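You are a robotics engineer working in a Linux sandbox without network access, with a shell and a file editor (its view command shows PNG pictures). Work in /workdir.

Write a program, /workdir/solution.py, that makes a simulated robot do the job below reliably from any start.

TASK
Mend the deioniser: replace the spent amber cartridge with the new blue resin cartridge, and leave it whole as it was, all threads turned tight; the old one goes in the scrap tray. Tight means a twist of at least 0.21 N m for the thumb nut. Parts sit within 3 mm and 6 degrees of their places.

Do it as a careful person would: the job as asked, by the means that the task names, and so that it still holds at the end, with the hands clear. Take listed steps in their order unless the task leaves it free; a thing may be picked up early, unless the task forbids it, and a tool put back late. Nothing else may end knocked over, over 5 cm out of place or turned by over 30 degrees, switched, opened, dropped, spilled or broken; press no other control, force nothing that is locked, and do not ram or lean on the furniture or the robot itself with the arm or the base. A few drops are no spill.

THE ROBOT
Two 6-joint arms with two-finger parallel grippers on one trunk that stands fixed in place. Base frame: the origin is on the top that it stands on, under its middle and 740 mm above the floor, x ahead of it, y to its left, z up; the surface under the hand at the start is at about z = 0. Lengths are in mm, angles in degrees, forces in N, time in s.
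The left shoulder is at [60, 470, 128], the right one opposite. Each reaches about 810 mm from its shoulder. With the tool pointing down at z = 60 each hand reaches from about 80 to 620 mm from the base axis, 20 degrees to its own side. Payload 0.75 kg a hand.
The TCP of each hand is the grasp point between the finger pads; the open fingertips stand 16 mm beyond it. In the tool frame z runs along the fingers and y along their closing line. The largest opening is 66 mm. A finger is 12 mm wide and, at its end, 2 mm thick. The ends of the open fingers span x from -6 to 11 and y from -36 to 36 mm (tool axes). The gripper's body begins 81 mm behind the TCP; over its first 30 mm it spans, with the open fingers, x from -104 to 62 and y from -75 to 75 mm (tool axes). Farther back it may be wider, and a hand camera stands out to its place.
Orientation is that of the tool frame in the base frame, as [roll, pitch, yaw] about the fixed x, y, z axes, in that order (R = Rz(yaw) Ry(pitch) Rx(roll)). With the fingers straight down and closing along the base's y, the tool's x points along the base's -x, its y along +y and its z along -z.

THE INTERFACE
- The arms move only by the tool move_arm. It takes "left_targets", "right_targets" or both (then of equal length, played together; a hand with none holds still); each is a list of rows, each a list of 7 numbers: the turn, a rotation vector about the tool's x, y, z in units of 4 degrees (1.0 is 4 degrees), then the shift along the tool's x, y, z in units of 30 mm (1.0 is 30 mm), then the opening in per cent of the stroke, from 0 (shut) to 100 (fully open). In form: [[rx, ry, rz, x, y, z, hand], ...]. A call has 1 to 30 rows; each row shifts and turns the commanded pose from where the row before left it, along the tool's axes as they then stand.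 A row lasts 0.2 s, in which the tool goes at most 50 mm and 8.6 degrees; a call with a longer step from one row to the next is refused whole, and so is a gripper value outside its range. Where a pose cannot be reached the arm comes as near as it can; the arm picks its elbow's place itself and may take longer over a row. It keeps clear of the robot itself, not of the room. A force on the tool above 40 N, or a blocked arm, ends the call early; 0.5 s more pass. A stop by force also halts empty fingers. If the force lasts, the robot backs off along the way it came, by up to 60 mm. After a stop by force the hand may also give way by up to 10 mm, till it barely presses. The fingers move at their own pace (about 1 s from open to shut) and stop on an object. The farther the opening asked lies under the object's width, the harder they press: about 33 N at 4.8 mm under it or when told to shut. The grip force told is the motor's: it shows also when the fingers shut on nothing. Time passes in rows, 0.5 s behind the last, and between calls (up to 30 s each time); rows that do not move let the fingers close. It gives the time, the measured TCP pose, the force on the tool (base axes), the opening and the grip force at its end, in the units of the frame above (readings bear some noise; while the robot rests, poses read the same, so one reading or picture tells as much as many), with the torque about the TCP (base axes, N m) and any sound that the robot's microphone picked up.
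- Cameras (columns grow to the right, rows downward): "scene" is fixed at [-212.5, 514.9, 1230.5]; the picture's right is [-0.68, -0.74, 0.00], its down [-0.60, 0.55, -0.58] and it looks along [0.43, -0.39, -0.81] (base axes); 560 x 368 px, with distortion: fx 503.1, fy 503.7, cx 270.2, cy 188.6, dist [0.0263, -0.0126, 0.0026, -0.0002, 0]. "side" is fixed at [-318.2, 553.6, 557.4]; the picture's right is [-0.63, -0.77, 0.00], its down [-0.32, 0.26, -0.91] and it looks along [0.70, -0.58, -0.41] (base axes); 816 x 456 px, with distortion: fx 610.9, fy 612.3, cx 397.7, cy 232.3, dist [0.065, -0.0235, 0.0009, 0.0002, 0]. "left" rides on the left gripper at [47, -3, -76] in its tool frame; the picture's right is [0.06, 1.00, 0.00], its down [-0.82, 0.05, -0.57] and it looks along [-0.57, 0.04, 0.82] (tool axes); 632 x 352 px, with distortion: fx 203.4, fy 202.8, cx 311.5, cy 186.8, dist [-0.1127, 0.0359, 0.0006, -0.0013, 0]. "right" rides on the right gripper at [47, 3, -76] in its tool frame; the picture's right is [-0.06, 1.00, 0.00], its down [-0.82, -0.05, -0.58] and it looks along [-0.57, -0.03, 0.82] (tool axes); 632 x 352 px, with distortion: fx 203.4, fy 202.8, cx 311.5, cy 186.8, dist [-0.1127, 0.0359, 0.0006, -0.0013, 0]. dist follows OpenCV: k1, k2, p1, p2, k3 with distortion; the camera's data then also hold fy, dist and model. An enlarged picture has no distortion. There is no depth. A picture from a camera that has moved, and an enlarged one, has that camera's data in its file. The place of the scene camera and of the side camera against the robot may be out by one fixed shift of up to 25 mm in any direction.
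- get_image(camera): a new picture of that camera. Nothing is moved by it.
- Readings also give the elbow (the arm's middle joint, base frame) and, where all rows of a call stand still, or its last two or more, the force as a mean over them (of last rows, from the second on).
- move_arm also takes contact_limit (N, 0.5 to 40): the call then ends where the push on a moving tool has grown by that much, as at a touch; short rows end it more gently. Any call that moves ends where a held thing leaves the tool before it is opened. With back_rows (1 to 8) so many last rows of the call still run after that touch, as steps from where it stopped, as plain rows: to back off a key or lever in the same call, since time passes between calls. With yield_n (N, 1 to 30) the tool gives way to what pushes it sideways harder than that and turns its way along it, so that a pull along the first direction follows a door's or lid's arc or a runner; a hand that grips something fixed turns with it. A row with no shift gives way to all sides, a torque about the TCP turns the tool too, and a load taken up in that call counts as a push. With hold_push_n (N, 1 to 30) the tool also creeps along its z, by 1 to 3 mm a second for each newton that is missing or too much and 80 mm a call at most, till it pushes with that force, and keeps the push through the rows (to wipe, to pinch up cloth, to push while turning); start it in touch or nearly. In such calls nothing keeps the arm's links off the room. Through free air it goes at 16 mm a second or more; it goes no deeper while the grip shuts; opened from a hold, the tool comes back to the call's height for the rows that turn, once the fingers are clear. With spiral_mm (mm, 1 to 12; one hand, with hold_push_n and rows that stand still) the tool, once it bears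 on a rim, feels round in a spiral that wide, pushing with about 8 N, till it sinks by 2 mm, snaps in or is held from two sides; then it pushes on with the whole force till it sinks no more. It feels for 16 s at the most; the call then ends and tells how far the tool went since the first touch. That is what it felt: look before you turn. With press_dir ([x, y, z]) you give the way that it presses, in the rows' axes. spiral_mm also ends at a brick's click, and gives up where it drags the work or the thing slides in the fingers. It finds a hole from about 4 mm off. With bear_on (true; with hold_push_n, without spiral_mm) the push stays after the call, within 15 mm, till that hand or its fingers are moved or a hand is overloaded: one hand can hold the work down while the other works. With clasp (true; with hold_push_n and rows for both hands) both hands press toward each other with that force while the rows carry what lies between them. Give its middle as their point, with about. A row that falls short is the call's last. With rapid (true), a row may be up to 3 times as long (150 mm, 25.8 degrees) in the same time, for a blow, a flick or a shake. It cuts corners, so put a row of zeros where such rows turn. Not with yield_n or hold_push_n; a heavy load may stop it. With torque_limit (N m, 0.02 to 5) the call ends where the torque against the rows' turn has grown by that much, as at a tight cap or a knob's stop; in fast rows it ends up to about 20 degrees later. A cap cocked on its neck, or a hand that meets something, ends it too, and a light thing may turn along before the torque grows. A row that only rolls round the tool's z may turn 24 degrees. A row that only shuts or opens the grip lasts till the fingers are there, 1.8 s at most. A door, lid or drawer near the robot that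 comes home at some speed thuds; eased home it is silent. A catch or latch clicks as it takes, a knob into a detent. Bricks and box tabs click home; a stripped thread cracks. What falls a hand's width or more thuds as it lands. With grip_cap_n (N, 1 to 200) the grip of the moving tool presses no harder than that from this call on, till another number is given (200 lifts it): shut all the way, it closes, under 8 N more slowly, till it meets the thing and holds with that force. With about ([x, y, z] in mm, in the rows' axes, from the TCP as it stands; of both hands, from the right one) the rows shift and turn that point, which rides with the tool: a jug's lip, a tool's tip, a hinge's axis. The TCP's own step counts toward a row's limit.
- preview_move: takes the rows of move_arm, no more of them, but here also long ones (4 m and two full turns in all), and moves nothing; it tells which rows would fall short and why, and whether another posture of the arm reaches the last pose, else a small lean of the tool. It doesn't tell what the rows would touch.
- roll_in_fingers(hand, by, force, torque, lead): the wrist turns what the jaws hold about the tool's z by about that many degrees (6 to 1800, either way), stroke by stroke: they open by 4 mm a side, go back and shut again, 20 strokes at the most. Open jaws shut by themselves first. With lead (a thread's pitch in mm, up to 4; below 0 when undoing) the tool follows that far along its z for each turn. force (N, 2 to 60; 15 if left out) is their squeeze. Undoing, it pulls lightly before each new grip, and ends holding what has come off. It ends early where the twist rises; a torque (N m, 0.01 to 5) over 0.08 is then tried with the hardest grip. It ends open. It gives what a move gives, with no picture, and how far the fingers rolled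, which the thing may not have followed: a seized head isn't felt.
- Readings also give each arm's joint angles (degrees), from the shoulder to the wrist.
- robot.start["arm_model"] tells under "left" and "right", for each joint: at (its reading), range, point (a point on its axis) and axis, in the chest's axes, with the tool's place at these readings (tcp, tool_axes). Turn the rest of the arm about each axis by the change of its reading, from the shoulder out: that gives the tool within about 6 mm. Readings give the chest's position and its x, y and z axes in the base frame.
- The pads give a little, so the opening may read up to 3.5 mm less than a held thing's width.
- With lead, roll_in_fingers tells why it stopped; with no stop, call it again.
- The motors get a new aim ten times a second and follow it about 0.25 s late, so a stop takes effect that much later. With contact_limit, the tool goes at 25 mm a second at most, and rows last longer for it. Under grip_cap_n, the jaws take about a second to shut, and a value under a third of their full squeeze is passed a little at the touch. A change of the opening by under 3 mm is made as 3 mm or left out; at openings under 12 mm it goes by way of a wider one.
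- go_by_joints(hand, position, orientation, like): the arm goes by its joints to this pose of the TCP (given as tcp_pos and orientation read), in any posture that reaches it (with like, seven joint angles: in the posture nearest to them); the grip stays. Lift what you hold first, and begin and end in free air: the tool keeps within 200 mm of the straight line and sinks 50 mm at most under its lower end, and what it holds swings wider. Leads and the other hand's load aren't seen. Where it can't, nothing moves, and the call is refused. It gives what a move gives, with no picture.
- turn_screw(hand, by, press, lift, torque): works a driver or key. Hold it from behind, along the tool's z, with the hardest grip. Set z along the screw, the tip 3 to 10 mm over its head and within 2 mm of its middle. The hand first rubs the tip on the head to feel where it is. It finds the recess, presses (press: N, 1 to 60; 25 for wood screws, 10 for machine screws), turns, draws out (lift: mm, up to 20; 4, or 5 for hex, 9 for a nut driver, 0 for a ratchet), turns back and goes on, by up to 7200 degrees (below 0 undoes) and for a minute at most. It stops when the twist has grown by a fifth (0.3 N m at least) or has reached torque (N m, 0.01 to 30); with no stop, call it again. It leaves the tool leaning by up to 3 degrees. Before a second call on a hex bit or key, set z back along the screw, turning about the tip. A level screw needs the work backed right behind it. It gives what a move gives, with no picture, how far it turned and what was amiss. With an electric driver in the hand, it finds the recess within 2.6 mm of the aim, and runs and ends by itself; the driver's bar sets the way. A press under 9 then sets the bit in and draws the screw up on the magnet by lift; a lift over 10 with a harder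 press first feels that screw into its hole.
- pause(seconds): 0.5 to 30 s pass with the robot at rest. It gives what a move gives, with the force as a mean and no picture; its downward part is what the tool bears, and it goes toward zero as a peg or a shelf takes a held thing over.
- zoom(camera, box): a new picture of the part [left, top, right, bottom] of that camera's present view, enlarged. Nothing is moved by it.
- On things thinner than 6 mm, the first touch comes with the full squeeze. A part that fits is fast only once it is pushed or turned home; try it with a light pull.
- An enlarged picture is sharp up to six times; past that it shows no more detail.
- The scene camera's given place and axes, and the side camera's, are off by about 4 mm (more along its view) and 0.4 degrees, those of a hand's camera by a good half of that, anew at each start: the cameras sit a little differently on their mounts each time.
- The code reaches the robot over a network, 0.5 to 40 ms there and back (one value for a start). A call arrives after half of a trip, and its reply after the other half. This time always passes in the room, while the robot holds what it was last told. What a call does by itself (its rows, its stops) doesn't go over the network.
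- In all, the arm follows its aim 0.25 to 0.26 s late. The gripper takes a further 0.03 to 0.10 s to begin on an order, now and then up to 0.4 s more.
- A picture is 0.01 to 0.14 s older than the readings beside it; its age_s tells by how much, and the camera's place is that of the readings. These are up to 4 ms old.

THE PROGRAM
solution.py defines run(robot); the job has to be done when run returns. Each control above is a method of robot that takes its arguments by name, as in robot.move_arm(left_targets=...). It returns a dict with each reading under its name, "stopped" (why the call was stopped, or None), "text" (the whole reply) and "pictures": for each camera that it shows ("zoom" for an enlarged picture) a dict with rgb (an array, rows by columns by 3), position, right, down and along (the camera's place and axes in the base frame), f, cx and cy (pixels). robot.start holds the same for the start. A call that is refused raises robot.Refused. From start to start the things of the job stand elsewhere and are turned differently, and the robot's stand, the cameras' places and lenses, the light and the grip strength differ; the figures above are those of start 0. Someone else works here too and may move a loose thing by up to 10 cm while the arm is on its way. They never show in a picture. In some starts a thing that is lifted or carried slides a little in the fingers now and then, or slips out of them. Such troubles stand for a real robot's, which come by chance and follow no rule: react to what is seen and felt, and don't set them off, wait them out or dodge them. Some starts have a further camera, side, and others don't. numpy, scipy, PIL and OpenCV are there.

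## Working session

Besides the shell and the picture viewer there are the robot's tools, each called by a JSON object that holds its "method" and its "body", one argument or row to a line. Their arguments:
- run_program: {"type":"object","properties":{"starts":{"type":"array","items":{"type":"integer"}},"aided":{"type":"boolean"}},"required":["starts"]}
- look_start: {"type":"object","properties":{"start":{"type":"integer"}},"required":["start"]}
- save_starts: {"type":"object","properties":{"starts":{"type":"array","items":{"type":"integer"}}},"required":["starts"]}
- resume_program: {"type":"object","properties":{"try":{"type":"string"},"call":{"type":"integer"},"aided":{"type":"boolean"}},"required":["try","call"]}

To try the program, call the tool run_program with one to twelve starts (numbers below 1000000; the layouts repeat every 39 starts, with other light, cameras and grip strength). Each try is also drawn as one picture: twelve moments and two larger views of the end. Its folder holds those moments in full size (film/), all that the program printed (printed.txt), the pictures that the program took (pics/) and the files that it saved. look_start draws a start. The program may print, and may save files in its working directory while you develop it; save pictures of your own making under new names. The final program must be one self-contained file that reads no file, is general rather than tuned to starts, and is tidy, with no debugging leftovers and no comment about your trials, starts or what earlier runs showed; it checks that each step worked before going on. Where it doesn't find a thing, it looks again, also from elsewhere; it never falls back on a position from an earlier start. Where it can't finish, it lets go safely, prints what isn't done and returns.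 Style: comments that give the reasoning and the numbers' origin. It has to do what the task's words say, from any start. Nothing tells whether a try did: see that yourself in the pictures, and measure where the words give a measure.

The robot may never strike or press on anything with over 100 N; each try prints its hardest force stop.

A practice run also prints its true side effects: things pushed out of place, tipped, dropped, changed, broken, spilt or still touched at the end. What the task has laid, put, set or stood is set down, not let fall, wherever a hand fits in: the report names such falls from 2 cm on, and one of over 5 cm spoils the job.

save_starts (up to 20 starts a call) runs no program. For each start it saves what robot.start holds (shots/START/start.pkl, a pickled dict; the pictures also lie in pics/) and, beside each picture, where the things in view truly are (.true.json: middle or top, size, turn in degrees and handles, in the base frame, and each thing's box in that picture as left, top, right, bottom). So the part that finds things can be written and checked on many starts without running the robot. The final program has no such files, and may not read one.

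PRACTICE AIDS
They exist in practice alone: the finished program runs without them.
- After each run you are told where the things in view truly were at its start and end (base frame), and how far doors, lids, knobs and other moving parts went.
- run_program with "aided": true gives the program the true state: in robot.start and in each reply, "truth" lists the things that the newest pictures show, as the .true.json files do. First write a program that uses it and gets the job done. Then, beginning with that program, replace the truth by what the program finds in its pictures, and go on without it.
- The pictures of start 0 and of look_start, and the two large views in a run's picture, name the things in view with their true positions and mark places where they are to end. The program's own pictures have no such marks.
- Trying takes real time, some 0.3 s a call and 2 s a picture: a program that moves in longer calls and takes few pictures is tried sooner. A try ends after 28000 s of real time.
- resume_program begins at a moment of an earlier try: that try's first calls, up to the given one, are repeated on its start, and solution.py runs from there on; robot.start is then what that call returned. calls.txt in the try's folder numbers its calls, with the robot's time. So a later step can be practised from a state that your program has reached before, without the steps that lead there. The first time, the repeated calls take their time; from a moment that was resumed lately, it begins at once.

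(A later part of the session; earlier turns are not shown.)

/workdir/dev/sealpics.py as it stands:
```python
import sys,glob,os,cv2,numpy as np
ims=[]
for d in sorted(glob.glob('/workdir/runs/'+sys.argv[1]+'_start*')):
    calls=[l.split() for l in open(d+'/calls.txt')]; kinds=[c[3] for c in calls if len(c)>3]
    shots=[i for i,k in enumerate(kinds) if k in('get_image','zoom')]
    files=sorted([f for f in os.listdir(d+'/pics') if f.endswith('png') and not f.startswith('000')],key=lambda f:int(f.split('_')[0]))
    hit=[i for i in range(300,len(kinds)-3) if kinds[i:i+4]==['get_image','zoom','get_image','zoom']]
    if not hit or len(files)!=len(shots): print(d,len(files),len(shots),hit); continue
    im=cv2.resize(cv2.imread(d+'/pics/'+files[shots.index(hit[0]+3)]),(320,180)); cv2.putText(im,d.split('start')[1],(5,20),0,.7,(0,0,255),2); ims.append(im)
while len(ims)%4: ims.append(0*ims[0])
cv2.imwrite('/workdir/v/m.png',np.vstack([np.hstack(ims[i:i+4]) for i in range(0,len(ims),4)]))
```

{"method": "run_program", "body": {
  "starts": [1025,1026,1027,1028,1029,1030,1031,1032,1033,1034,1035,1036]
}}

```text
start 1025: the program ran to its end; ended at 963 s after 745 calls; force stops 0; side effects: none; picture: runs/101_start1025/film.png
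truly, at the start (base frame, mm): deioniser base middle [277.0, 161.0, 67.0], turned -58.0 degrees; carbon cartridge middle [246.0, 210.0, 64.0], turned -58.0 degrees; blue resin cartridge middle [448.0, 443.0, 42.0], turned -102.0 degrees; fine filter cartridge middle [308.0, 112.0, 64.0], turned -58.0 degrees; deioniser head middle [277.0, 161.0, 105.0], turned -58.0 degrees; pressure sleeve middle [223.0, 246.0, 118.0], turned -58.0 degrees; pressure sleeve middle [330.0, 76.0, 118.0], turned -58.0 degrees; thumb nut middle [223.0, 246.0, 131.0], turned -58.0 degrees; thumb nut middle [330.0, 76.0, 131.0], turned -58.0 degrees; spent amber cartridge middle [277.0, 161.0, 64.0], turned -58.0 degrees; spent tray top [226.0, -88.0, 4.0], turned -60.0 degrees; sealing ring middle [265.0, -480.0, 16.0], turned -90.0 degrees; battery middle [298.0, -355.0, 30.0], turned -90.0 degrees; battery middle [252.0, -355.0, 30.0], turned -90.0 degrees; sonde body middle [390.0, -480.0, 38.0], turned -90.0 degrees; seal rest middle [265.0, -480.0, 7.0], turned -90.0 degrees
truly, at the end (base frame, mm): deioniser base middle [277.0, 161.0, 67.0], turned -58.0 degrees; carbon cartridge middle [246.0, 210.0, 64.0], turned -58.0 degrees; blue resin cartridge middle [277.0, 161.0, 64.0], turned -145.0 degrees; fine filter cartridge middle [308.0, 112.0, 64.0], turned -58.0 degrees; deioniser head middle [277.0, 161.0, 105.0], turned -57.0 degrees; pressure sleeve middle [224.0, 245.0, 118.0], turned -58.0 degrees; pressure sleeve middle [330.0, 77.0, 117.0], turned -57.0 degrees; thumb nut middle [223.0, 245.0, 131.0], turned -21.0 degrees; thumb nut middle [330.0, 76.0, 130.0], turned 128.0 degrees; spent amber cartridge middle [255.0, -62.0, 46.0], turned -75.0 degrees; spent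 tray top [226.0, -89.0, 4.0], turned -60.0 degrees; sealing ring middle [265.0, -480.0, 16.0], turned -90.0 degrees; battery middle [298.0, -355.0, 30.0], turned -90.0 degrees; battery middle [252.0, -355.0, 30.0], turned -90.0 degrees; sonde body middle [390.0, -480.0, 38.0], turned -90.0 degrees; seal rest middle [265.0, -480.0, 7.0], turned -90.0 degrees
The deioniser is mended.

start 1026: the program ran to its end; ended at 1000 s after 768 calls; force stops 0; side effects: none; picture: runs/101_start1026/film.png
truly, at the start (base frame, mm): deioniser base middle [228.0, 239.0, 67.0], turned -91.0 degrees; carbon cartridge middle [229.0, 297.0, 64.0], turned -91.0 degrees; blue resin cartridge middle [420.0, 160.0, 42.0], turned 27.0 degrees; fine filter cartridge middle [227.0, 181.0, 64.0], turned -91.0 degrees; deioniser head middle [228.0, 239.0, 105.0], turned -91.0 degrees; pressure sleeve middle [230.0, 338.0, 118.0], turned -91.0 degrees; pressure sleeve middle [227.0, 139.0, 118.0], turned -91.0 degrees; thumb nut middle [230.0, 339.0, 131.0], turned -91.0 degrees; thumb nut middle [227.0, 139.0, 131.0], turned -91.0 degrees; spent amber cartridge middle [228.0, 239.0, 64.0], turned -91.0 degrees; spent tray top [321.0, 19.0, 4.0], turned -94.0 degrees; sonde body middle [340.0, -480.0, 38.0], turned -90.0 degrees; battery middle [248.0, -355.0, 30.0], turned -90.0 degrees; sealing ring middle [215.0, -480.0, 16.0], turned -90.0 degrees; battery middle [202.0, -355.0, 30.0], turned -90.0 degrees; seal rest middle [215.0, -480.0, 7.0], turned -90.0 degrees
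truly, at the end (base frame, mm): deioniser base middle [228.0, 239.0, 67.0], turned -91.0 degrees; carbon cartridge middle [229.0, 296.0, 64.0], turned -91.0 degrees; blue resin cartridge middle [228.0, 239.0, 64.0], turned 13.0 degrees; fine filter cartridge middle [228.0, 181.0, 64.0], turned -91.0 degrees; deioniser head middle [228.0, 239.0, 105.0], turned -91.0 degrees; pressure sleeve middle [229.0, 338.0, 118.0], turned -57.0 degrees; pressure sleeve middle [228.0, 139.0, 117.0], turned 1.0 degrees; thumb nut middle [230.0, 338.0, 131.0], turned -81.0 degrees; thumb nut middle [227.0, 139.0, 130.0], turned 46.0 degrees; spent amber cartridge middle [285.0, 31.0, 46.0], turned -93.0 degrees; spent tray top [321.0, 19.0, 4.0], turned -94.0 degrees; sonde body middle [340.0, -480.0, 38.0], turned -90.0 degrees; battery middle [248.0, -355.0, 30.0], turned -90.0 degrees; sealing ring middle [215.0, -480.0, 16.0], turned -90.0 degrees; battery middle [202.0, -355.0, 30.0], turned -90.0 degrees; seal rest middle [215.0, -480.0, 7.0], turned -90.0 degrees
The deioniser is mended.

start 1027: the program ran to its end; ended at 1074 s after 836 calls; force stops 0; side effects: none; picture: runs/101_start1027/film.png
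truly, at the start (base frame, mm): deioniser base middle [222.0, 188.0, 67.0], turned -102.0 degrees; carbon cartridge middle [234.0, 244.0, 64.0], turned -102.0 degrees; blue resin cartridge middle [338.0, 291.0, 42.0], turned 80.0 degrees; fine filter cartridge middle [210.0, 131.0, 64.0], turned -102.0 degrees; deioniser head middle [222.0, 188.0, 105.0], turned -102.0 degrees; pressure sleeve middle [244.0, 285.0, 118.0], turned -102.0 degrees; pressure sleeve middle [201.0, 90.0, 118.0], turned -102.0 degrees; thumb nut middle [244.0, 285.0, 131.0], turned -102.0 degrees; thumb nut middle [201.0, 90.0, 131.0], turned -102.0 degrees; spent amber cartridge middle [222.0, 188.0, 64.0], turned -102.0 degrees; spent tray top [418.0, 55.0, 4.0], turned -82.0 degrees; sealing ring middle [265.0, -480.0, 16.0], turned -90.0 degrees; battery middle [298.0, -355.0, 30.0], turned -90.0 degrees; sonde body middle [390.0, -480.0, 38.0], turned -90.0 degrees; battery middle [252.0, -355.0, 30.0], turned -90.0 degrees; seal rest middle [265.0, -480.0, 7.0], turned -90.0 degrees
truly, at the end (base frame, mm): deioniser base middle [221.0, 188.0, 67.0], turned -103.0 degrees; carbon cartridge middle [234.0, 244.0, 64.0], turned -102.0 degrees; blue resin cartridge middle [222.0, 188.0, 64.0], turned 23.0 degrees; fine filter cartridge middle [209.0, 131.0, 64.0], turned -102.0 degrees; deioniser head middle [221.0, 187.0, 105.0], turned -102.0 degrees; pressure sleeve middle [243.0, 285.0, 118.0], turned -103.0 degrees; pressure sleeve middle [200.0, 91.0, 117.0], turned -75.0 degrees; thumb nut middle [243.0, 285.0, 131.0], turned -30.0 degrees; thumb nut middle [199.0, 90.0, 130.0], turned 48.0 degrees; spent amber cartridge middle [382.0, 60.0, 46.0], turned -96.0 degrees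; spent tray top [418.0, 55.0, 4.0], turned -82.0 degrees; sealing ring middle [265.0, -480.0, 16.0], turned -90.0 degrees; battery middle [298.0, -355.0, 30.0], turned -90.0 degrees; sonde body middle [390.0, -480.0, 38.0], turned -90.0 degrees; battery middle [252.0, -355.0, 30.0], turned -90.0 degrees; seal rest middle [265.0, -480.0, 7.0], turned -90.0 degrees
The deioniser is mended.

start 1028: the program ran to its end; ended at 1015 s after 785 calls; force stops 0; side effects: none; picture: runs/101_start1028/film.png
truly, at the start (base frame, mm): deioniser base middle [323.0, 138.0, 67.0], turned -71.0 degrees; carbon cartridge middle [304.0, 193.0, 64.0], turned -71.0 degrees; blue resin cartridge middle [338.0, 331.0, 42.0], turned -47.0 degrees; fine filter cartridge middle [342.0, 83.0, 64.0], turned -71.0 degrees; deioniser head middle [323.0, 138.0, 105.0], turned -71.0 degrees; pressure sleeve middle [291.0, 232.0, 118.0], turned -71.0 degrees; pressure sleeve middle [355.0, 43.0, 118.0], turned -71.0 degrees; thumb nut middle [291.0, 232.0, 131.0], turned -71.0 degrees; thumb nut middle [355.0, 43.0, 131.0], turned -71.0 degrees; spent amber cartridge middle [323.0, 138.0, 64.0], turned -71.0 degrees; spent tray top [343.0, -81.0, 4.0], turned -97.0 degrees; sonde body middle [340.0, -480.0, 38.0], turned -90.0 degrees; sealing ring middle [215.0, -480.0, 16.0], turned -90.0 degrees; battery middle [248.0, -355.0, 30.0], turned -90.0 degrees; seal rest middle [215.0, -480.0, 7.0], turned -90.0 degrees; battery middle [202.0, -355.0, 30.0], turned -90.0 degrees
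truly, at the end (base frame, mm): deioniser base middle [323.0, 138.0, 67.0], turned -71.0 degrees; carbon cartridge middle [305.0, 192.0, 64.0], turned -71.0 degrees; blue resin cartridge middle [323.0, 138.0, 64.0], turned -72.0 degrees; fine filter cartridge middle [342.0, 83.0, 64.0], turned -71.0 degrees; deioniser head middle [324.0, 138.0, 105.0], turned -71.0 degrees; pressure sleeve middle [292.0, 232.0, 118.0], turned -72.0 degrees; pressure sleeve middle [356.0, 43.0, 117.0], turned -71.0 degrees; thumb nut middle [291.0, 233.0, 131.0], turned -107.0 degrees; thumb nut middle [355.0, 43.0, 130.0], turned -10.0 degrees; spent amber cartridge middle [309.0, -73.0, 46.0], turned -82.0 degrees; spent tray top [343.0, -81.0, 4.0], turned -97.0 degrees; leaflet middle [552.0, 99.0, 133.0], turned -94.0 degrees; scrap tray middle [343.0, -81.0, 12.0], turned -97.0 degrees; sonde body middle [340.0, -480.0, 38.0], turned -90.0 degrees; sealing ring middle [215.0, -480.0, 16.0], turned -90.0 degrees; battery middle [248.0, -355.0, 30.0], turned -90.0 degrees
The deioniser is mended.

start 1029: the program ran to its end; ended at 959 s after 748 calls; force stops 0; side effects: none; picture: runs/101_start1029/film.png
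truly, at the start (base frame, mm): deioniser base middle [205.0, 219.0, 67.0], turned -67.0 degrees; carbon cartridge middle [182.0, 273.0, 64.0], turned -67.0 degrees; blue resin cartridge middle [414.0, 342.0, 42.0], turned -2.0 degrees; fine filter cartridge middle [228.0, 166.0, 64.0], turned -67.0 degrees; deioniser head middle [205.0, 219.0, 105.0], turned -67.0 degrees; pressure sleeve middle [165.0, 311.0, 118.0], turned -67.0 degrees; pressure sleeve middle [245.0, 127.0, 118.0], turned -67.0 degrees; thumb nut middle [165.0, 311.0, 131.0], turned -67.0 degrees; thumb nut middle [245.0, 128.0, 131.0], turned -67.0 degrees; spent amber cartridge middle [205.0, 219.0, 64.0], turned -67.0 degrees; spent tray top [305.0, -48.0, 4.0], turned -109.0 degrees; sonde body middle [340.0, -430.0, 38.0], turned -90.0 degrees; sealing ring middle [215.0, -430.0, 16.0], turned -90.0 degrees; seal rest middle [215.0, -430.0, 7.0], turned -90.0 degrees; battery middle [248.0, -305.0, 30.0], turned -90.0 degrees; battery middle [202.0, -305.0, 30.0], turned -90.0 degrees
truly, at the end (base frame, mm): deioniser base middle [204.0, 220.0, 67.0], turned -66.0 degrees; carbon cartridge middle [181.0, 273.0, 64.0], turned -66.0 degrees; blue resin cartridge middle [204.0, 220.0, 64.0], turned -23.0 degrees; fine filter cartridge middle [228.0, 167.0, 64.0], turned -66.0 degrees; deioniser head middle [205.0, 220.0, 105.0], turned -66.0 degrees; pressure sleeve middle [165.0, 311.0, 118.0], turned -66.0 degrees; pressure sleeve middle [245.0, 129.0, 117.0], turned -33.0 degrees; thumb nut middle [164.0, 312.0, 131.0], turned 17.0 degrees; thumb nut middle [245.0, 128.0, 130.0], turned 92.0 degrees; spent amber cartridge middle [274.0, -28.0, 46.0], turned -80.0 degrees; spent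 tray top [305.0, -48.0, 4.0], turned -109.0 degrees; sonde body middle [340.0, -430.0, 38.0], turned -90.0 degrees; sealing ring middle [215.0, -430.0, 16.0], turned -90.0 degrees; seal rest middle [215.0, -430.0, 7.0], turned -90.0 degrees; battery middle [248.0, -305.0, 30.0], turned -90.0 degrees; battery middle [202.0, -305.0, 30.0], turned -90.0 degrees
The deioniser is mended.

start 1030: the program ran to its end; ended at 971 s after 774 calls; force stops 0; side effects: none; picture: runs/101_start1030/film.png
truly, at the start (base frame, mm): deioniser base middle [333.0, 127.0, 67.0], turned -54.0 degrees; carbon cartridge middle [300.0, 174.0, 64.0], turned -54.0 degrees; blue resin cartridge middle [340.0, 325.0, 42.0], turned -133.0 degrees; fine filter cartridge middle [367.0, 80.0, 64.0], turned -54.0 degrees; deioniser head middle [333.0, 127.0, 105.0], turned -54.0 degrees; pressure sleeve middle [275.0, 208.0, 118.0], turned -54.0 degrees; pressure sleeve middle [392.0, 45.0, 118.0], turned -54.0 degrees; thumb nut middle [275.0, 208.0, 131.0], turned -54.0 degrees; thumb nut middle [392.0, 46.0, 131.0], turned -54.0 degrees; spent amber cartridge middle [333.0, 127.0, 64.0], turned -54.0 degrees; spent tray top [409.0, -86.0, 4.0], turned -89.0 degrees; scrap tray middle [409.0, -86.0, 12.0], turned -89.0 degrees; oxygen probe middle [270.0, -285.0, 37.0], turned -90.0 degrees; turbidity probe middle [315.0, -285.0, 37.0], turned -90.0 degrees; acidity probe middle [360.0, -285.0, 37.0], turned -90.0 degrees; conductivity probe middle [405.0, -285.0, 37.0], turned -90.0 degrees
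truly, at the end (base frame, mm): deioniser base middle [333.0, 127.0, 67.0], turned -54.0 degrees; carbon cartridge middle [300.0, 174.0, 64.0], turned -54.0 degrees; blue resin cartridge middle [334.0, 127.0, 64.0], turned -143.0 degrees; fine filter cartridge middle [367.0, 80.0, 64.0], turned -54.0 degrees; deioniser head middle [334.0, 126.0, 105.0], turned -54.0 degrees; pressure sleeve middle [275.0, 208.0, 118.0], turned -54.0 degrees; pressure sleeve middle [392.0, 46.0, 117.0], turned -10.0 degrees; thumb nut middle [275.0, 208.0, 131.0], turned 66.0 degrees; thumb nut middle [392.0, 45.0, 130.0], turned 101.0 degrees; spent amber cartridge middle [372.0, -80.0, 46.0], turned -60.0 degrees; spent tray top [409.0, -86.0, 4.0], turned -89.0 degrees; battery middle [298.0, -355.0, 30.0], turned -90.0 degrees; battery middle [252.0, -355.0, 30.0], turned -90.0 degrees; oxygen probe middle [270.0, -285.0, 37.0], turned -90.0 degrees; turbidity probe middle [315.0, -285.0, 37.0], turned -90.0 degrees; battery stand middle [275.0, -355.0, 12.0], turned -90.0 degrees
The deioniser is mended.

start 1031: the program ran to its end; ended at 1105 s after 831 calls; force stops 0; side effects: none; picture: runs/101_start1031/film.png
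truly, at the start (base frame, mm): deioniser base middle [358.0, 193.0, 67.0], turned -91.0 degrees; carbon cartridge middle [359.0, 251.0, 64.0], turned -91.0 degrees; blue resin cartridge middle [214.0, 174.0, 42.0], turned 93.0 degrees; fine filter cartridge middle [357.0, 135.0, 64.0], turned -91.0 degrees; deioniser head middle [358.0, 193.0, 105.0], turned -91.0 degrees; pressure sleeve middle [360.0, 293.0, 118.0], turned -91.0 degrees; pressure sleeve middle [356.0, 93.0, 118.0], turned -91.0 degrees; thumb nut middle [360.0, 293.0, 131.0], turned -91.0 degrees; thumb nut middle [356.0, 93.0, 131.0], turned -91.0 degrees; spent amber cartridge middle [358.0, 193.0, 64.0], turned -91.0 degrees; spent tray top [352.0, -45.0, 4.0], turned 116.0 degrees; sonde body middle [340.0, -480.0, 38.0], turned -90.0 degrees; sealing ring middle [215.0, -480.0, 16.0], turned -90.0 degrees; battery middle [248.0, -355.0, 30.0], turned -90.0 degrees; seal rest middle [215.0, -480.0, 7.0], turned -90.0 degrees; battery middle [202.0, -355.0, 30.0], turned -90.0 degrees
truly, at the end (base frame, mm): deioniser base middle [358.0, 193.0, 67.0], turned -91.0 degrees; carbon cartridge middle [359.0, 251.0, 64.0], turned -91.0 degrees; blue resin cartridge middle [358.0, 193.0, 64.0], turned 105.0 degrees; fine filter cartridge middle [357.0, 136.0, 64.0], turned -91.0 degrees; deioniser head middle [358.0, 193.0, 105.0], turned -91.0 degrees; pressure sleeve middle [359.0, 293.0, 118.0], turned 119.0 degrees; pressure sleeve middle [356.0, 94.0, 117.0], turned 28.0 degrees; thumb nut middle [360.0, 293.0, 131.0], turned 156.0 degrees; thumb nut middle [355.0, 93.0, 130.0], turned 141.0 degrees; spent amber cartridge middle [315.0, -48.0, 46.0], turned -109.0 degrees; spent tray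 top [352.0, -45.0, 4.0], turned 116.0 degrees; leaflet middle [564.0, 173.0, 133.0], turned -93.0 degrees; sonde body middle [340.0, -480.0, 38.0], turned -90.0 degrees; sealing ring middle [215.0, -480.0, 16.0], turned -90.0 degrees; scrap tray middle [352.0, -45.0, 12.0], turned 116.0 degrees; battery middle [248.0, -355.0, 30.0], turned -90.0 degrees
Trying to take off the nut 2: stopped in row 15 (left hand): the held thing left the tool; the commanded pose is now the measured one.
Trying to take off the nut 2: stopped in row 1 (left hand): the held thing left the tool; the commanded pose is now the measured one.
The deioniser is mended.

start 1032: the program ran to its end; ended at 1042 s after 772 calls; force stops 0; side effects: none; picture: runs/101_start1032/film.png
truly, at the start (base frame, mm): deioniser base middle [285.0, 239.0, 67.0], turned -159.0 degrees; carbon cartridge middle [339.0, 259.0, 64.0], turned -159.0 degrees; blue resin cartridge middle [455.0, 438.0, 42.0], turned 41.0 degrees; fine filter cartridge middle [230.0, 219.0, 64.0], turned -159.0 degrees; deioniser head middle [285.0, 239.0, 105.0], turned -159.0 degrees; pressure sleeve middle [378.0, 274.0, 118.0], turned -159.0 degrees; pressure sleeve middle [191.0, 204.0, 118.0], turned -159.0 degrees; thumb nut middle [378.0, 274.0, 131.0], turned -159.0 degrees; thumb nut middle [191.0, 204.0, 131.0], turned -159.0 degrees; spent amber cartridge middle [285.0, 239.0, 64.0], turned -159.0 degrees; spent tray top [358.0, -38.0, 4.0], turned -86.0 degrees; sealing ring middle [265.0, -430.0, 16.0], turned -90.0 degrees; sonde body middle [390.0, -430.0, 38.0], turned -90.0 degrees; seal rest middle [265.0, -430.0, 7.0], turned -90.0 degrees; battery middle [298.0, -305.0, 30.0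], turned -90.0 degrees; battery middle [252.0, -305.0, 30.0], turned -90.0 degrees
truly, at the end (base frame, mm): deioniser base middle [284.0, 240.0, 67.0], turned -160.0 degrees; carbon cartridge middle [339.0, 260.0, 64.0], turned -160.0 degrees; blue resin cartridge middle [284.0, 240.0, 64.0], turned -13.0 degrees; fine filter cartridge middle [230.0, 220.0, 64.0], turned -159.0 degrees; deioniser head middle [285.0, 240.0, 105.0], turned -159.0 degrees; pressure sleeve middle [378.0, 275.0, 118.0], turned -159.0 degrees; pressure sleeve middle [192.0, 204.0, 117.0], turned 158.0 degrees; thumb nut middle [378.0, 275.0, 131.0], turned 173.0 degrees; thumb nut middle [191.0, 205.0, 130.0], turned -11.0 degrees; spent amber cartridge middle [322.0, -30.0, 46.0], turned -177.0 degrees; spent tray top [358.0, -38.0, 4.0], turned -86.0 degrees; sealing ring middle [265.0, -430.0, 16.0], turned -90.0 degrees; sonde body middle [390.0, -430.0, 38.0], turned -90.0 degrees; seal rest middle [265.0, -430.0, 7.0], turned -90.0 degrees; leaflet middle [565.0, 166.0, 133.0], turned -95.0 degrees; battery middle [298.0, -305.0, 30.0], turned -90.0 degrees
The deioniser is mended.

start 1033: the program ran to its end; ended at 1128 s after 872 calls; force stops 0; side effects: none; picture: runs/101_start1033/film.png
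truly, at the start (base frame, mm): deioniser base middle [170.0, 250.0, 67.0], turned -68.0 degrees; carbon cartridge middle [149.0, 304.0, 64.0], turned -68.0 degrees; blue resin cartridge middle [328.0, 252.0, 42.0], turned -52.0 degrees; fine filter cartridge middle [191.0, 196.0, 64.0], turned -68.0 degrees; deioniser head middle [170.0, 250.0, 105.0], turned -68.0 degrees; pressure sleeve middle [133.0, 343.0, 118.0], turned -68.0 degrees; pressure sleeve middle [207.0, 157.0, 118.0], turned -68.0 degrees; thumb nut middle [133.0, 343.0, 131.0], turned -68.0 degrees; thumb nut middle [207.0, 157.0, 131.0], turned -68.0 degrees; spent amber cartridge middle [170.0, 250.0, 64.0], turned -68.0 degrees; spent tray top [243.0, 32.0, 4.0], turned -82.0 degrees; sonde body middle [340.0, -480.0, 38.0], turned -90.0 degrees; battery middle [248.0, -355.0, 30.0], turned -90.0 degrees; sealing ring middle [215.0, -480.0, 16.0], turned -90.0 degrees; leaflet middle [521.0, 202.0, 133.0], turned -93.0 degrees; battery middle [202.0, -355.0, 30.0], turned -90.0 degrees
truly, at the end (base frame, mm): deioniser base middle [173.0, 248.0, 67.0], turned -71.0 degrees; carbon cartridge middle [155.0, 303.0, 64.0], turned -71.0 degrees; blue resin cartridge middle [173.0, 249.0, 64.0], turned -77.0 degrees; fine filter cartridge middle [192.0, 194.0, 64.0], turned -71.0 degrees; deioniser head middle [174.0, 249.0, 105.0], turned -71.0 degrees; pressure sleeve middle [141.0, 342.0, 118.0], turned -73.0 degrees; pressure sleeve middle [206.0, 154.0, 118.0], turned -57.0 degrees; thumb nut middle [141.0, 343.0, 131.0], turned -36.0 degrees; thumb nut middle [205.0, 153.0, 130.0], turned 67.0 degrees; spent amber cartridge middle [208.0, 31.0, 46.0], turned -78.0 degrees; spent tray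 top [243.0, 31.0, 4.0], turned -82.0 degrees; sonde body middle [340.0, -480.0, 38.0], turned -90.0 degrees; scrap tray middle [243.0, 31.0, 12.0], turned -82.0 degrees; battery middle [248.0, -355.0, 30.0], turned -90.0 degrees; sealing ring middle [215.0, -480.0, 16.0], turned -90.0 degrees; battery middle [202.0, -355.0, 30.0], turned -90.0 degrees
Trying to take off the nut 2: stopped in row 2 (left hand): the held thing left the tool; the commanded pose is now the measured one.
The deioniser is mended.

start 1034: the program ran to its end; ended at 961 s after 744 calls; force stops 0; side effects: none; picture: runs/101_start1034/film.png
truly, at the start (base frame, mm): deioniser base middle [211.0, 190.0, 67.0], turned -63.0 degrees; carbon cartridge middle [185.0, 242.0, 64.0], turned -63.0 degrees; blue resin cartridge middle [386.0, 227.0, 42.0], turned 178.0 degrees; fine filter cartridge middle [238.0, 138.0, 64.0], turned -63.0 degrees; deioniser head middle [211.0, 190.0, 105.0], turned -63.0 degrees; pressure sleeve middle [166.0, 279.0, 118.0], turned -63.0 degrees; pressure sleeve middle [257.0, 101.0, 118.0], turned -63.0 degrees; thumb nut middle [166.0, 279.0, 131.0], turned -63.0 degrees; thumb nut middle [257.0, 101.0, 131.0], turned -63.0 degrees; spent amber cartridge middle [211.0, 190.0, 64.0], turned -63.0 degrees; spent tray top [298.0, -50.0, 4.0], turned -104.0 degrees; sonde body middle [340.0, -480.0, 38.0], turned -90.0 degrees; sealing ring middle [215.0, -480.0, 16.0], turned -90.0 degrees; battery middle [248.0, -355.0, 30.0], turned -90.0 degrees; seal rest middle [215.0, -480.0, 7.0], turned -90.0 degrees; battery middle [202.0, -355.0, 30.0], turned -90.0 degrees
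truly, at the end (base frame, mm): deioniser base middle [211.0, 190.0, 67.0], turned -63.0 degrees; carbon cartridge middle [185.0, 242.0, 64.0], turned -63.0 degrees; blue resin cartridge middle [212.0, 190.0, 64.0], turned 160.0 degrees; fine filter cartridge middle [238.0, 139.0, 64.0], turned -63.0 degrees; deioniser head middle [212.0, 190.0, 105.0], turned -63.0 degrees; pressure sleeve middle [165.0, 279.0, 118.0], turned -62.0 degrees; pressure sleeve middle [258.0, 101.0, 118.0], turned -18.0 degrees; thumb nut middle [165.0, 279.0, 131.0], turned -108.0 degrees; thumb nut middle [257.0, 101.0, 130.0], turned 156.0 degrees; spent amber cartridge middle [264.0, -31.0, 46.0], turned -74.0 degrees; spent tray top [298.0, -50.0, 4.0], turned -104.0 degrees; sonde body middle [340.0, -480.0, 38.0], turned -90.0 degrees; sealing ring middle [215.0, -480.0, 16.0], turned -90.0 degrees; battery middle [248.0, -355.0, 30.0], turned -90.0 degrees; seal rest middle [215.0, -480.0, 7.0], turned -90.0 degrees; battery middle [202.0, -355.0, 30.0], turned -90.0 degrees
The deioniser is mended.

start 1035: the program ran to its end; ended at 972 s after 761 calls; force stops 0; side effects: none; picture: runs/101_start1035/film.png
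truly, at the start (base frame, mm): deioniser base middle [210.0, 217.0, 67.0], turned -80.0 degrees; carbon cartridge middle [200.0, 274.0, 64.0], turned -80.0 degrees; blue resin cartridge middle [340.0, 143.0, 42.0], turned -128.0 degrees; fine filter cartridge middle [219.0, 160.0, 64.0], turned -80.0 degrees; deioniser head middle [210.0, 217.0, 105.0], turned -80.0 degrees; pressure sleeve middle [193.0, 316.0, 118.0], turned -80.0 degrees; pressure sleeve middle [226.0, 118.0, 118.0], turned -80.0 degrees; thumb nut middle [193.0, 316.0, 131.0], turned -80.0 degrees; thumb nut middle [226.0, 118.0, 131.0], turned -80.0 degrees; spent amber cartridge middle [210.0, 217.0, 64.0], turned -80.0 degrees; spent tray top [313.0, -76.0, 4.0], turned -60.0 degrees; sonde body middle [340.0, -480.0, 38.0], turned -90.0 degrees; sealing ring middle [215.0, -480.0, 16.0], turned -90.0 degrees; battery middle [248.0, -355.0, 30.0], turned -90.0 degrees; seal rest middle [215.0, -480.0, 7.0], turned -90.0 degrees; battery middle [202.0, -355.0, 30.0], turned -90.0 degrees
truly, at the end (base frame, mm): deioniser base middle [209.0, 217.0, 67.0], turned -81.0 degrees; carbon cartridge middle [200.0, 274.0, 64.0], turned -81.0 degrees; blue resin cartridge middle [209.0, 217.0, 64.0], turned -157.0 degrees; fine filter cartridge middle [219.0, 159.0, 64.0], turned -81.0 degrees; deioniser head middle [210.0, 217.0, 105.0], turned -81.0 degrees; pressure sleeve middle [193.0, 316.0, 118.0], turned -80.0 degrees; pressure sleeve middle [227.0, 119.0, 117.0], turned 144.0 degrees; thumb nut middle [193.0, 316.0, 131.0], turned -77.0 degrees; thumb nut middle [226.0, 118.0, 130.0], turned 150.0 degrees; spent amber cartridge middle [344.0, -55.0, 46.0], turned -76.0 degrees; spent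 tray top [313.0, -76.0, 4.0], turned -60.0 degrees; sonde body middle [340.0, -480.0, 38.0], turned -90.0 degrees; sealing ring middle [215.0, -480.0, 16.0], turned -90.0 degrees; battery middle [248.0, -355.0, 30.0], turned -90.0 degrees; seal rest middle [215.0, -480.0, 7.0], turned -90.0 degrees; battery middle [202.0, -355.0, 30.0], turned -90.0 degrees
Trying to put in the blue cartridge: stopped in row 6 (left hand): the held thing left the tool; the commanded pose is now the measured one.
The deioniser is mended.

start 1036: the program ran to its end; ended at 977 s after 755 calls; force stops 0; side effects: none; picture: runs/101_start1036/film.png
truly, at the start (base frame, mm): deioniser base middle [206.0, 176.0, 67.0], turned -51.0 degrees; carbon cartridge middle [170.0, 221.0, 64.0], turned -51.0 degrees; blue resin cartridge middle [410.0, 335.0, 42.0], turned 95.0 degrees; fine filter cartridge middle [243.0, 131.0, 64.0], turned -51.0 degrees; deioniser head middle [206.0, 176.0, 105.0], turned -51.0 degrees; pressure sleeve middle [143.0, 253.0, 118.0], turned -51.0 degrees; pressure sleeve middle [270.0, 98.0, 118.0], turned -51.0 degrees; thumb nut middle [143.0, 253.0, 131.0], turned -51.0 degrees; thumb nut middle [270.0, 98.0, 131.0], turned -51.0 degrees; spent amber cartridge middle [206.0, 176.0, 64.0], turned -51.0 degrees; spent tray top [349.0, -44.0, 4.0], turned 79.0 degrees; sonde body middle [340.0, -480.0, 38.0], turned -90.0 degrees; sealing ring middle [215.0, -480.0, 16.0], turned -90.0 degrees; battery middle [248.0, -355.0, 30.0], turned -90.0 degrees; seal rest middle [215.0, -480.0, 7.0], turned -90.0 degrees; battery middle [202.0, -355.0, 30.0], turned -90.0 degrees
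truly, at the end (base frame, mm): deioniser base middle [206.0, 176.0, 67.0], turned -51.0 degrees; carbon cartridge middle [170.0, 220.0, 64.0], turned -51.0 degrees; blue resin cartridge middle [206.0, 176.0, 64.0], turned 91.0 degrees; fine filter cartridge middle [243.0, 131.0, 64.0], turned -51.0 degrees; deioniser head middle [206.0, 176.0, 105.0], turned -51.0 degrees; pressure sleeve middle [143.0, 252.0, 118.0], turned -96.0 degrees; pressure sleeve middle [270.0, 99.0, 117.0], turned -80.0 degrees; thumb nut middle [143.0, 253.0, 131.0], turned -136.0 degrees; thumb nut middle [270.0, 98.0, 130.0], turned 93.0 degrees; spent amber cartridge middle [318.0, -27.0, 46.0], turned -56.0 degrees; spent tray top [349.0, -44.0, 4.0], turned 79.0 degrees; sonde body middle [340.0, -480.0, 38.0], turned -90.0 degrees; sealing ring middle [215.0, -480.0, 16.0], turned -90.0 degrees; battery middle [248.0, -355.0, 30.0], turned -90.0 degrees; seal rest middle [215.0, -480.0, 7.0], turned -90.0 degrees; battery middle [202.0, -355.0, 30.0], turned -90.0 degrees
The deioniser is mended.
```

```bash
cd /workdir && python dev/sealpics.py 101; cat runs/101_start1031/printed.txt runs/101_start1033/printed.txt runs/101_start1035/printed.txt | cut -c1-160
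```

```text
Trying to take off the nut 2: stopped in row 15 (left hand): the held thing left the tool; the commanded pose is now the measured one.
Trying to take off the nut 2: stopped in row 1 (left hand): the held thing left the tool; the commanded pose is now the measured one.
The deioniser is mended.
Trying to take off the nut 2: stopped in row 2 (left hand): the held thing left the tool; the commanded pose is now the measured one.
The deioniser is mended.
Trying to put in the blue cartridge: stopped in row 6 (left hand): the held thing left the tool; the commanded pose is now the measured one.
The deioniser is mended.
```

View /workdir/v/m.png

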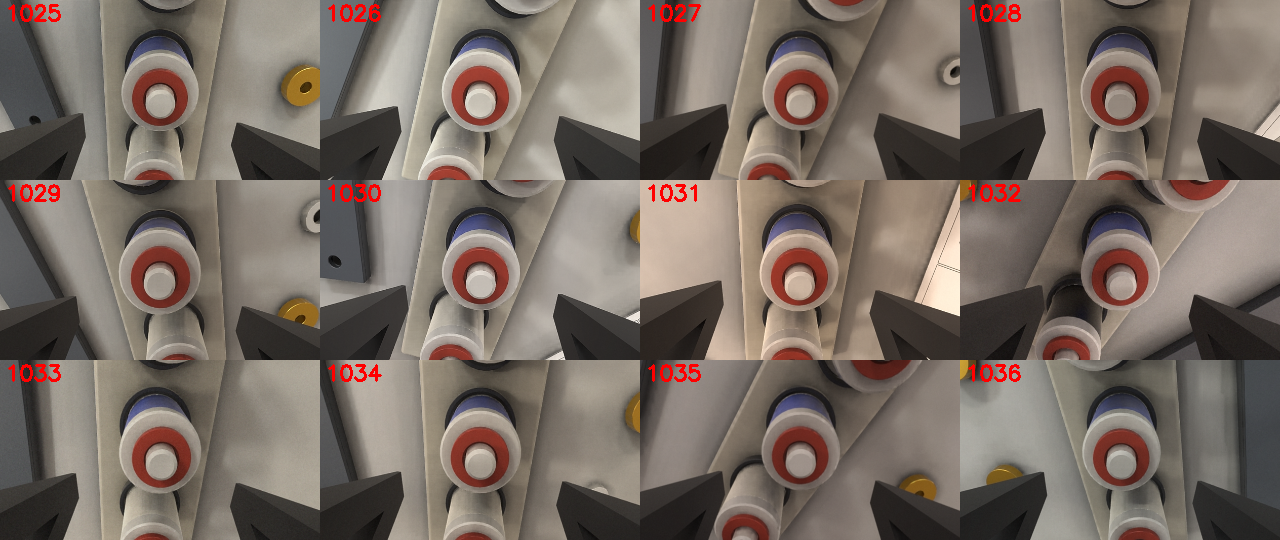

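View /workdir/runs/101_start1031/film.png

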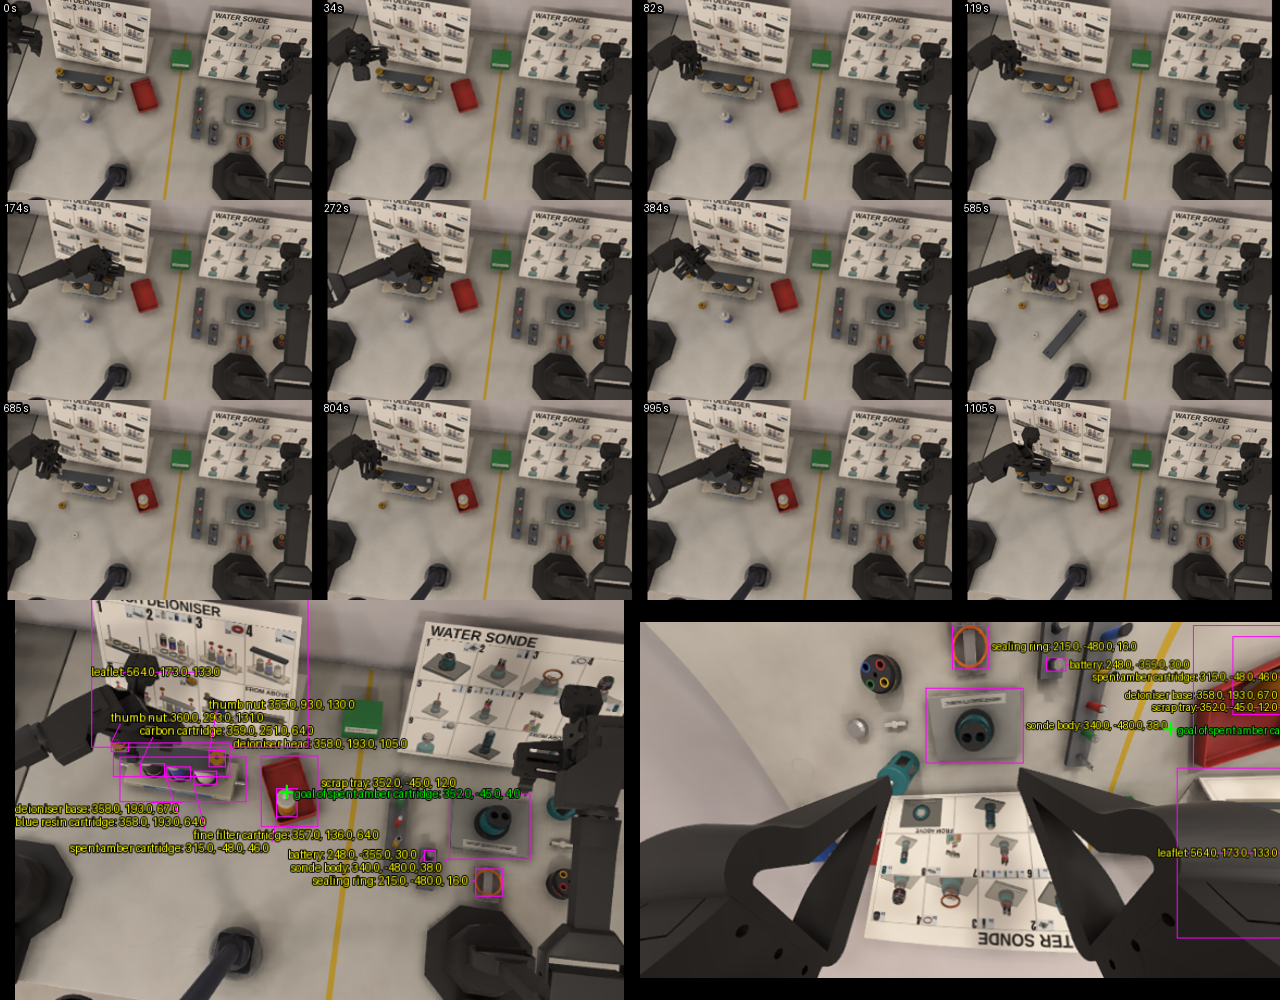

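```bash
cd /workdir && cmp solution.py runs/101_start1036/solution.py && cmp solution.py runs/098_start1013/solution.py && echo identical && python - <<'EOF'
import ast,re,collections
s=open('solution.py').read(); t=ast.parse(s)
words=collections.Counter(re.findall(r'[A-Za-z_]\w*',s))
names={n.name for n in ast.walk(t) if isinstance(n,(ast.FunctionDef,ast.ClassDef))}|{n.id for n in ast.walk(t) if isinstance(n,ast.Name) and isinstance(n.ctx,ast.Store)}|{n.attr for n in ast.walk(t) if isinstance(n,ast.Attribute) and isinstance(n.ctx,ast.Store)}
print('used once:',[n for n in names if words[n]<2])
EOF
grep -nEi "open\(|pickle|truth|imwrite|debug|trial|earlier run|start [0-9]|TODO" solution.py; grep -n "print(" solution.py
```

```text
identical
used once: []
1830:                print(f'Trying to {text}: {trouble}.')
1880:        print('Not done: ' + '; '.join(text for text, *_ in steps) + '.')
1883:        print('The deioniser is mended.')
```

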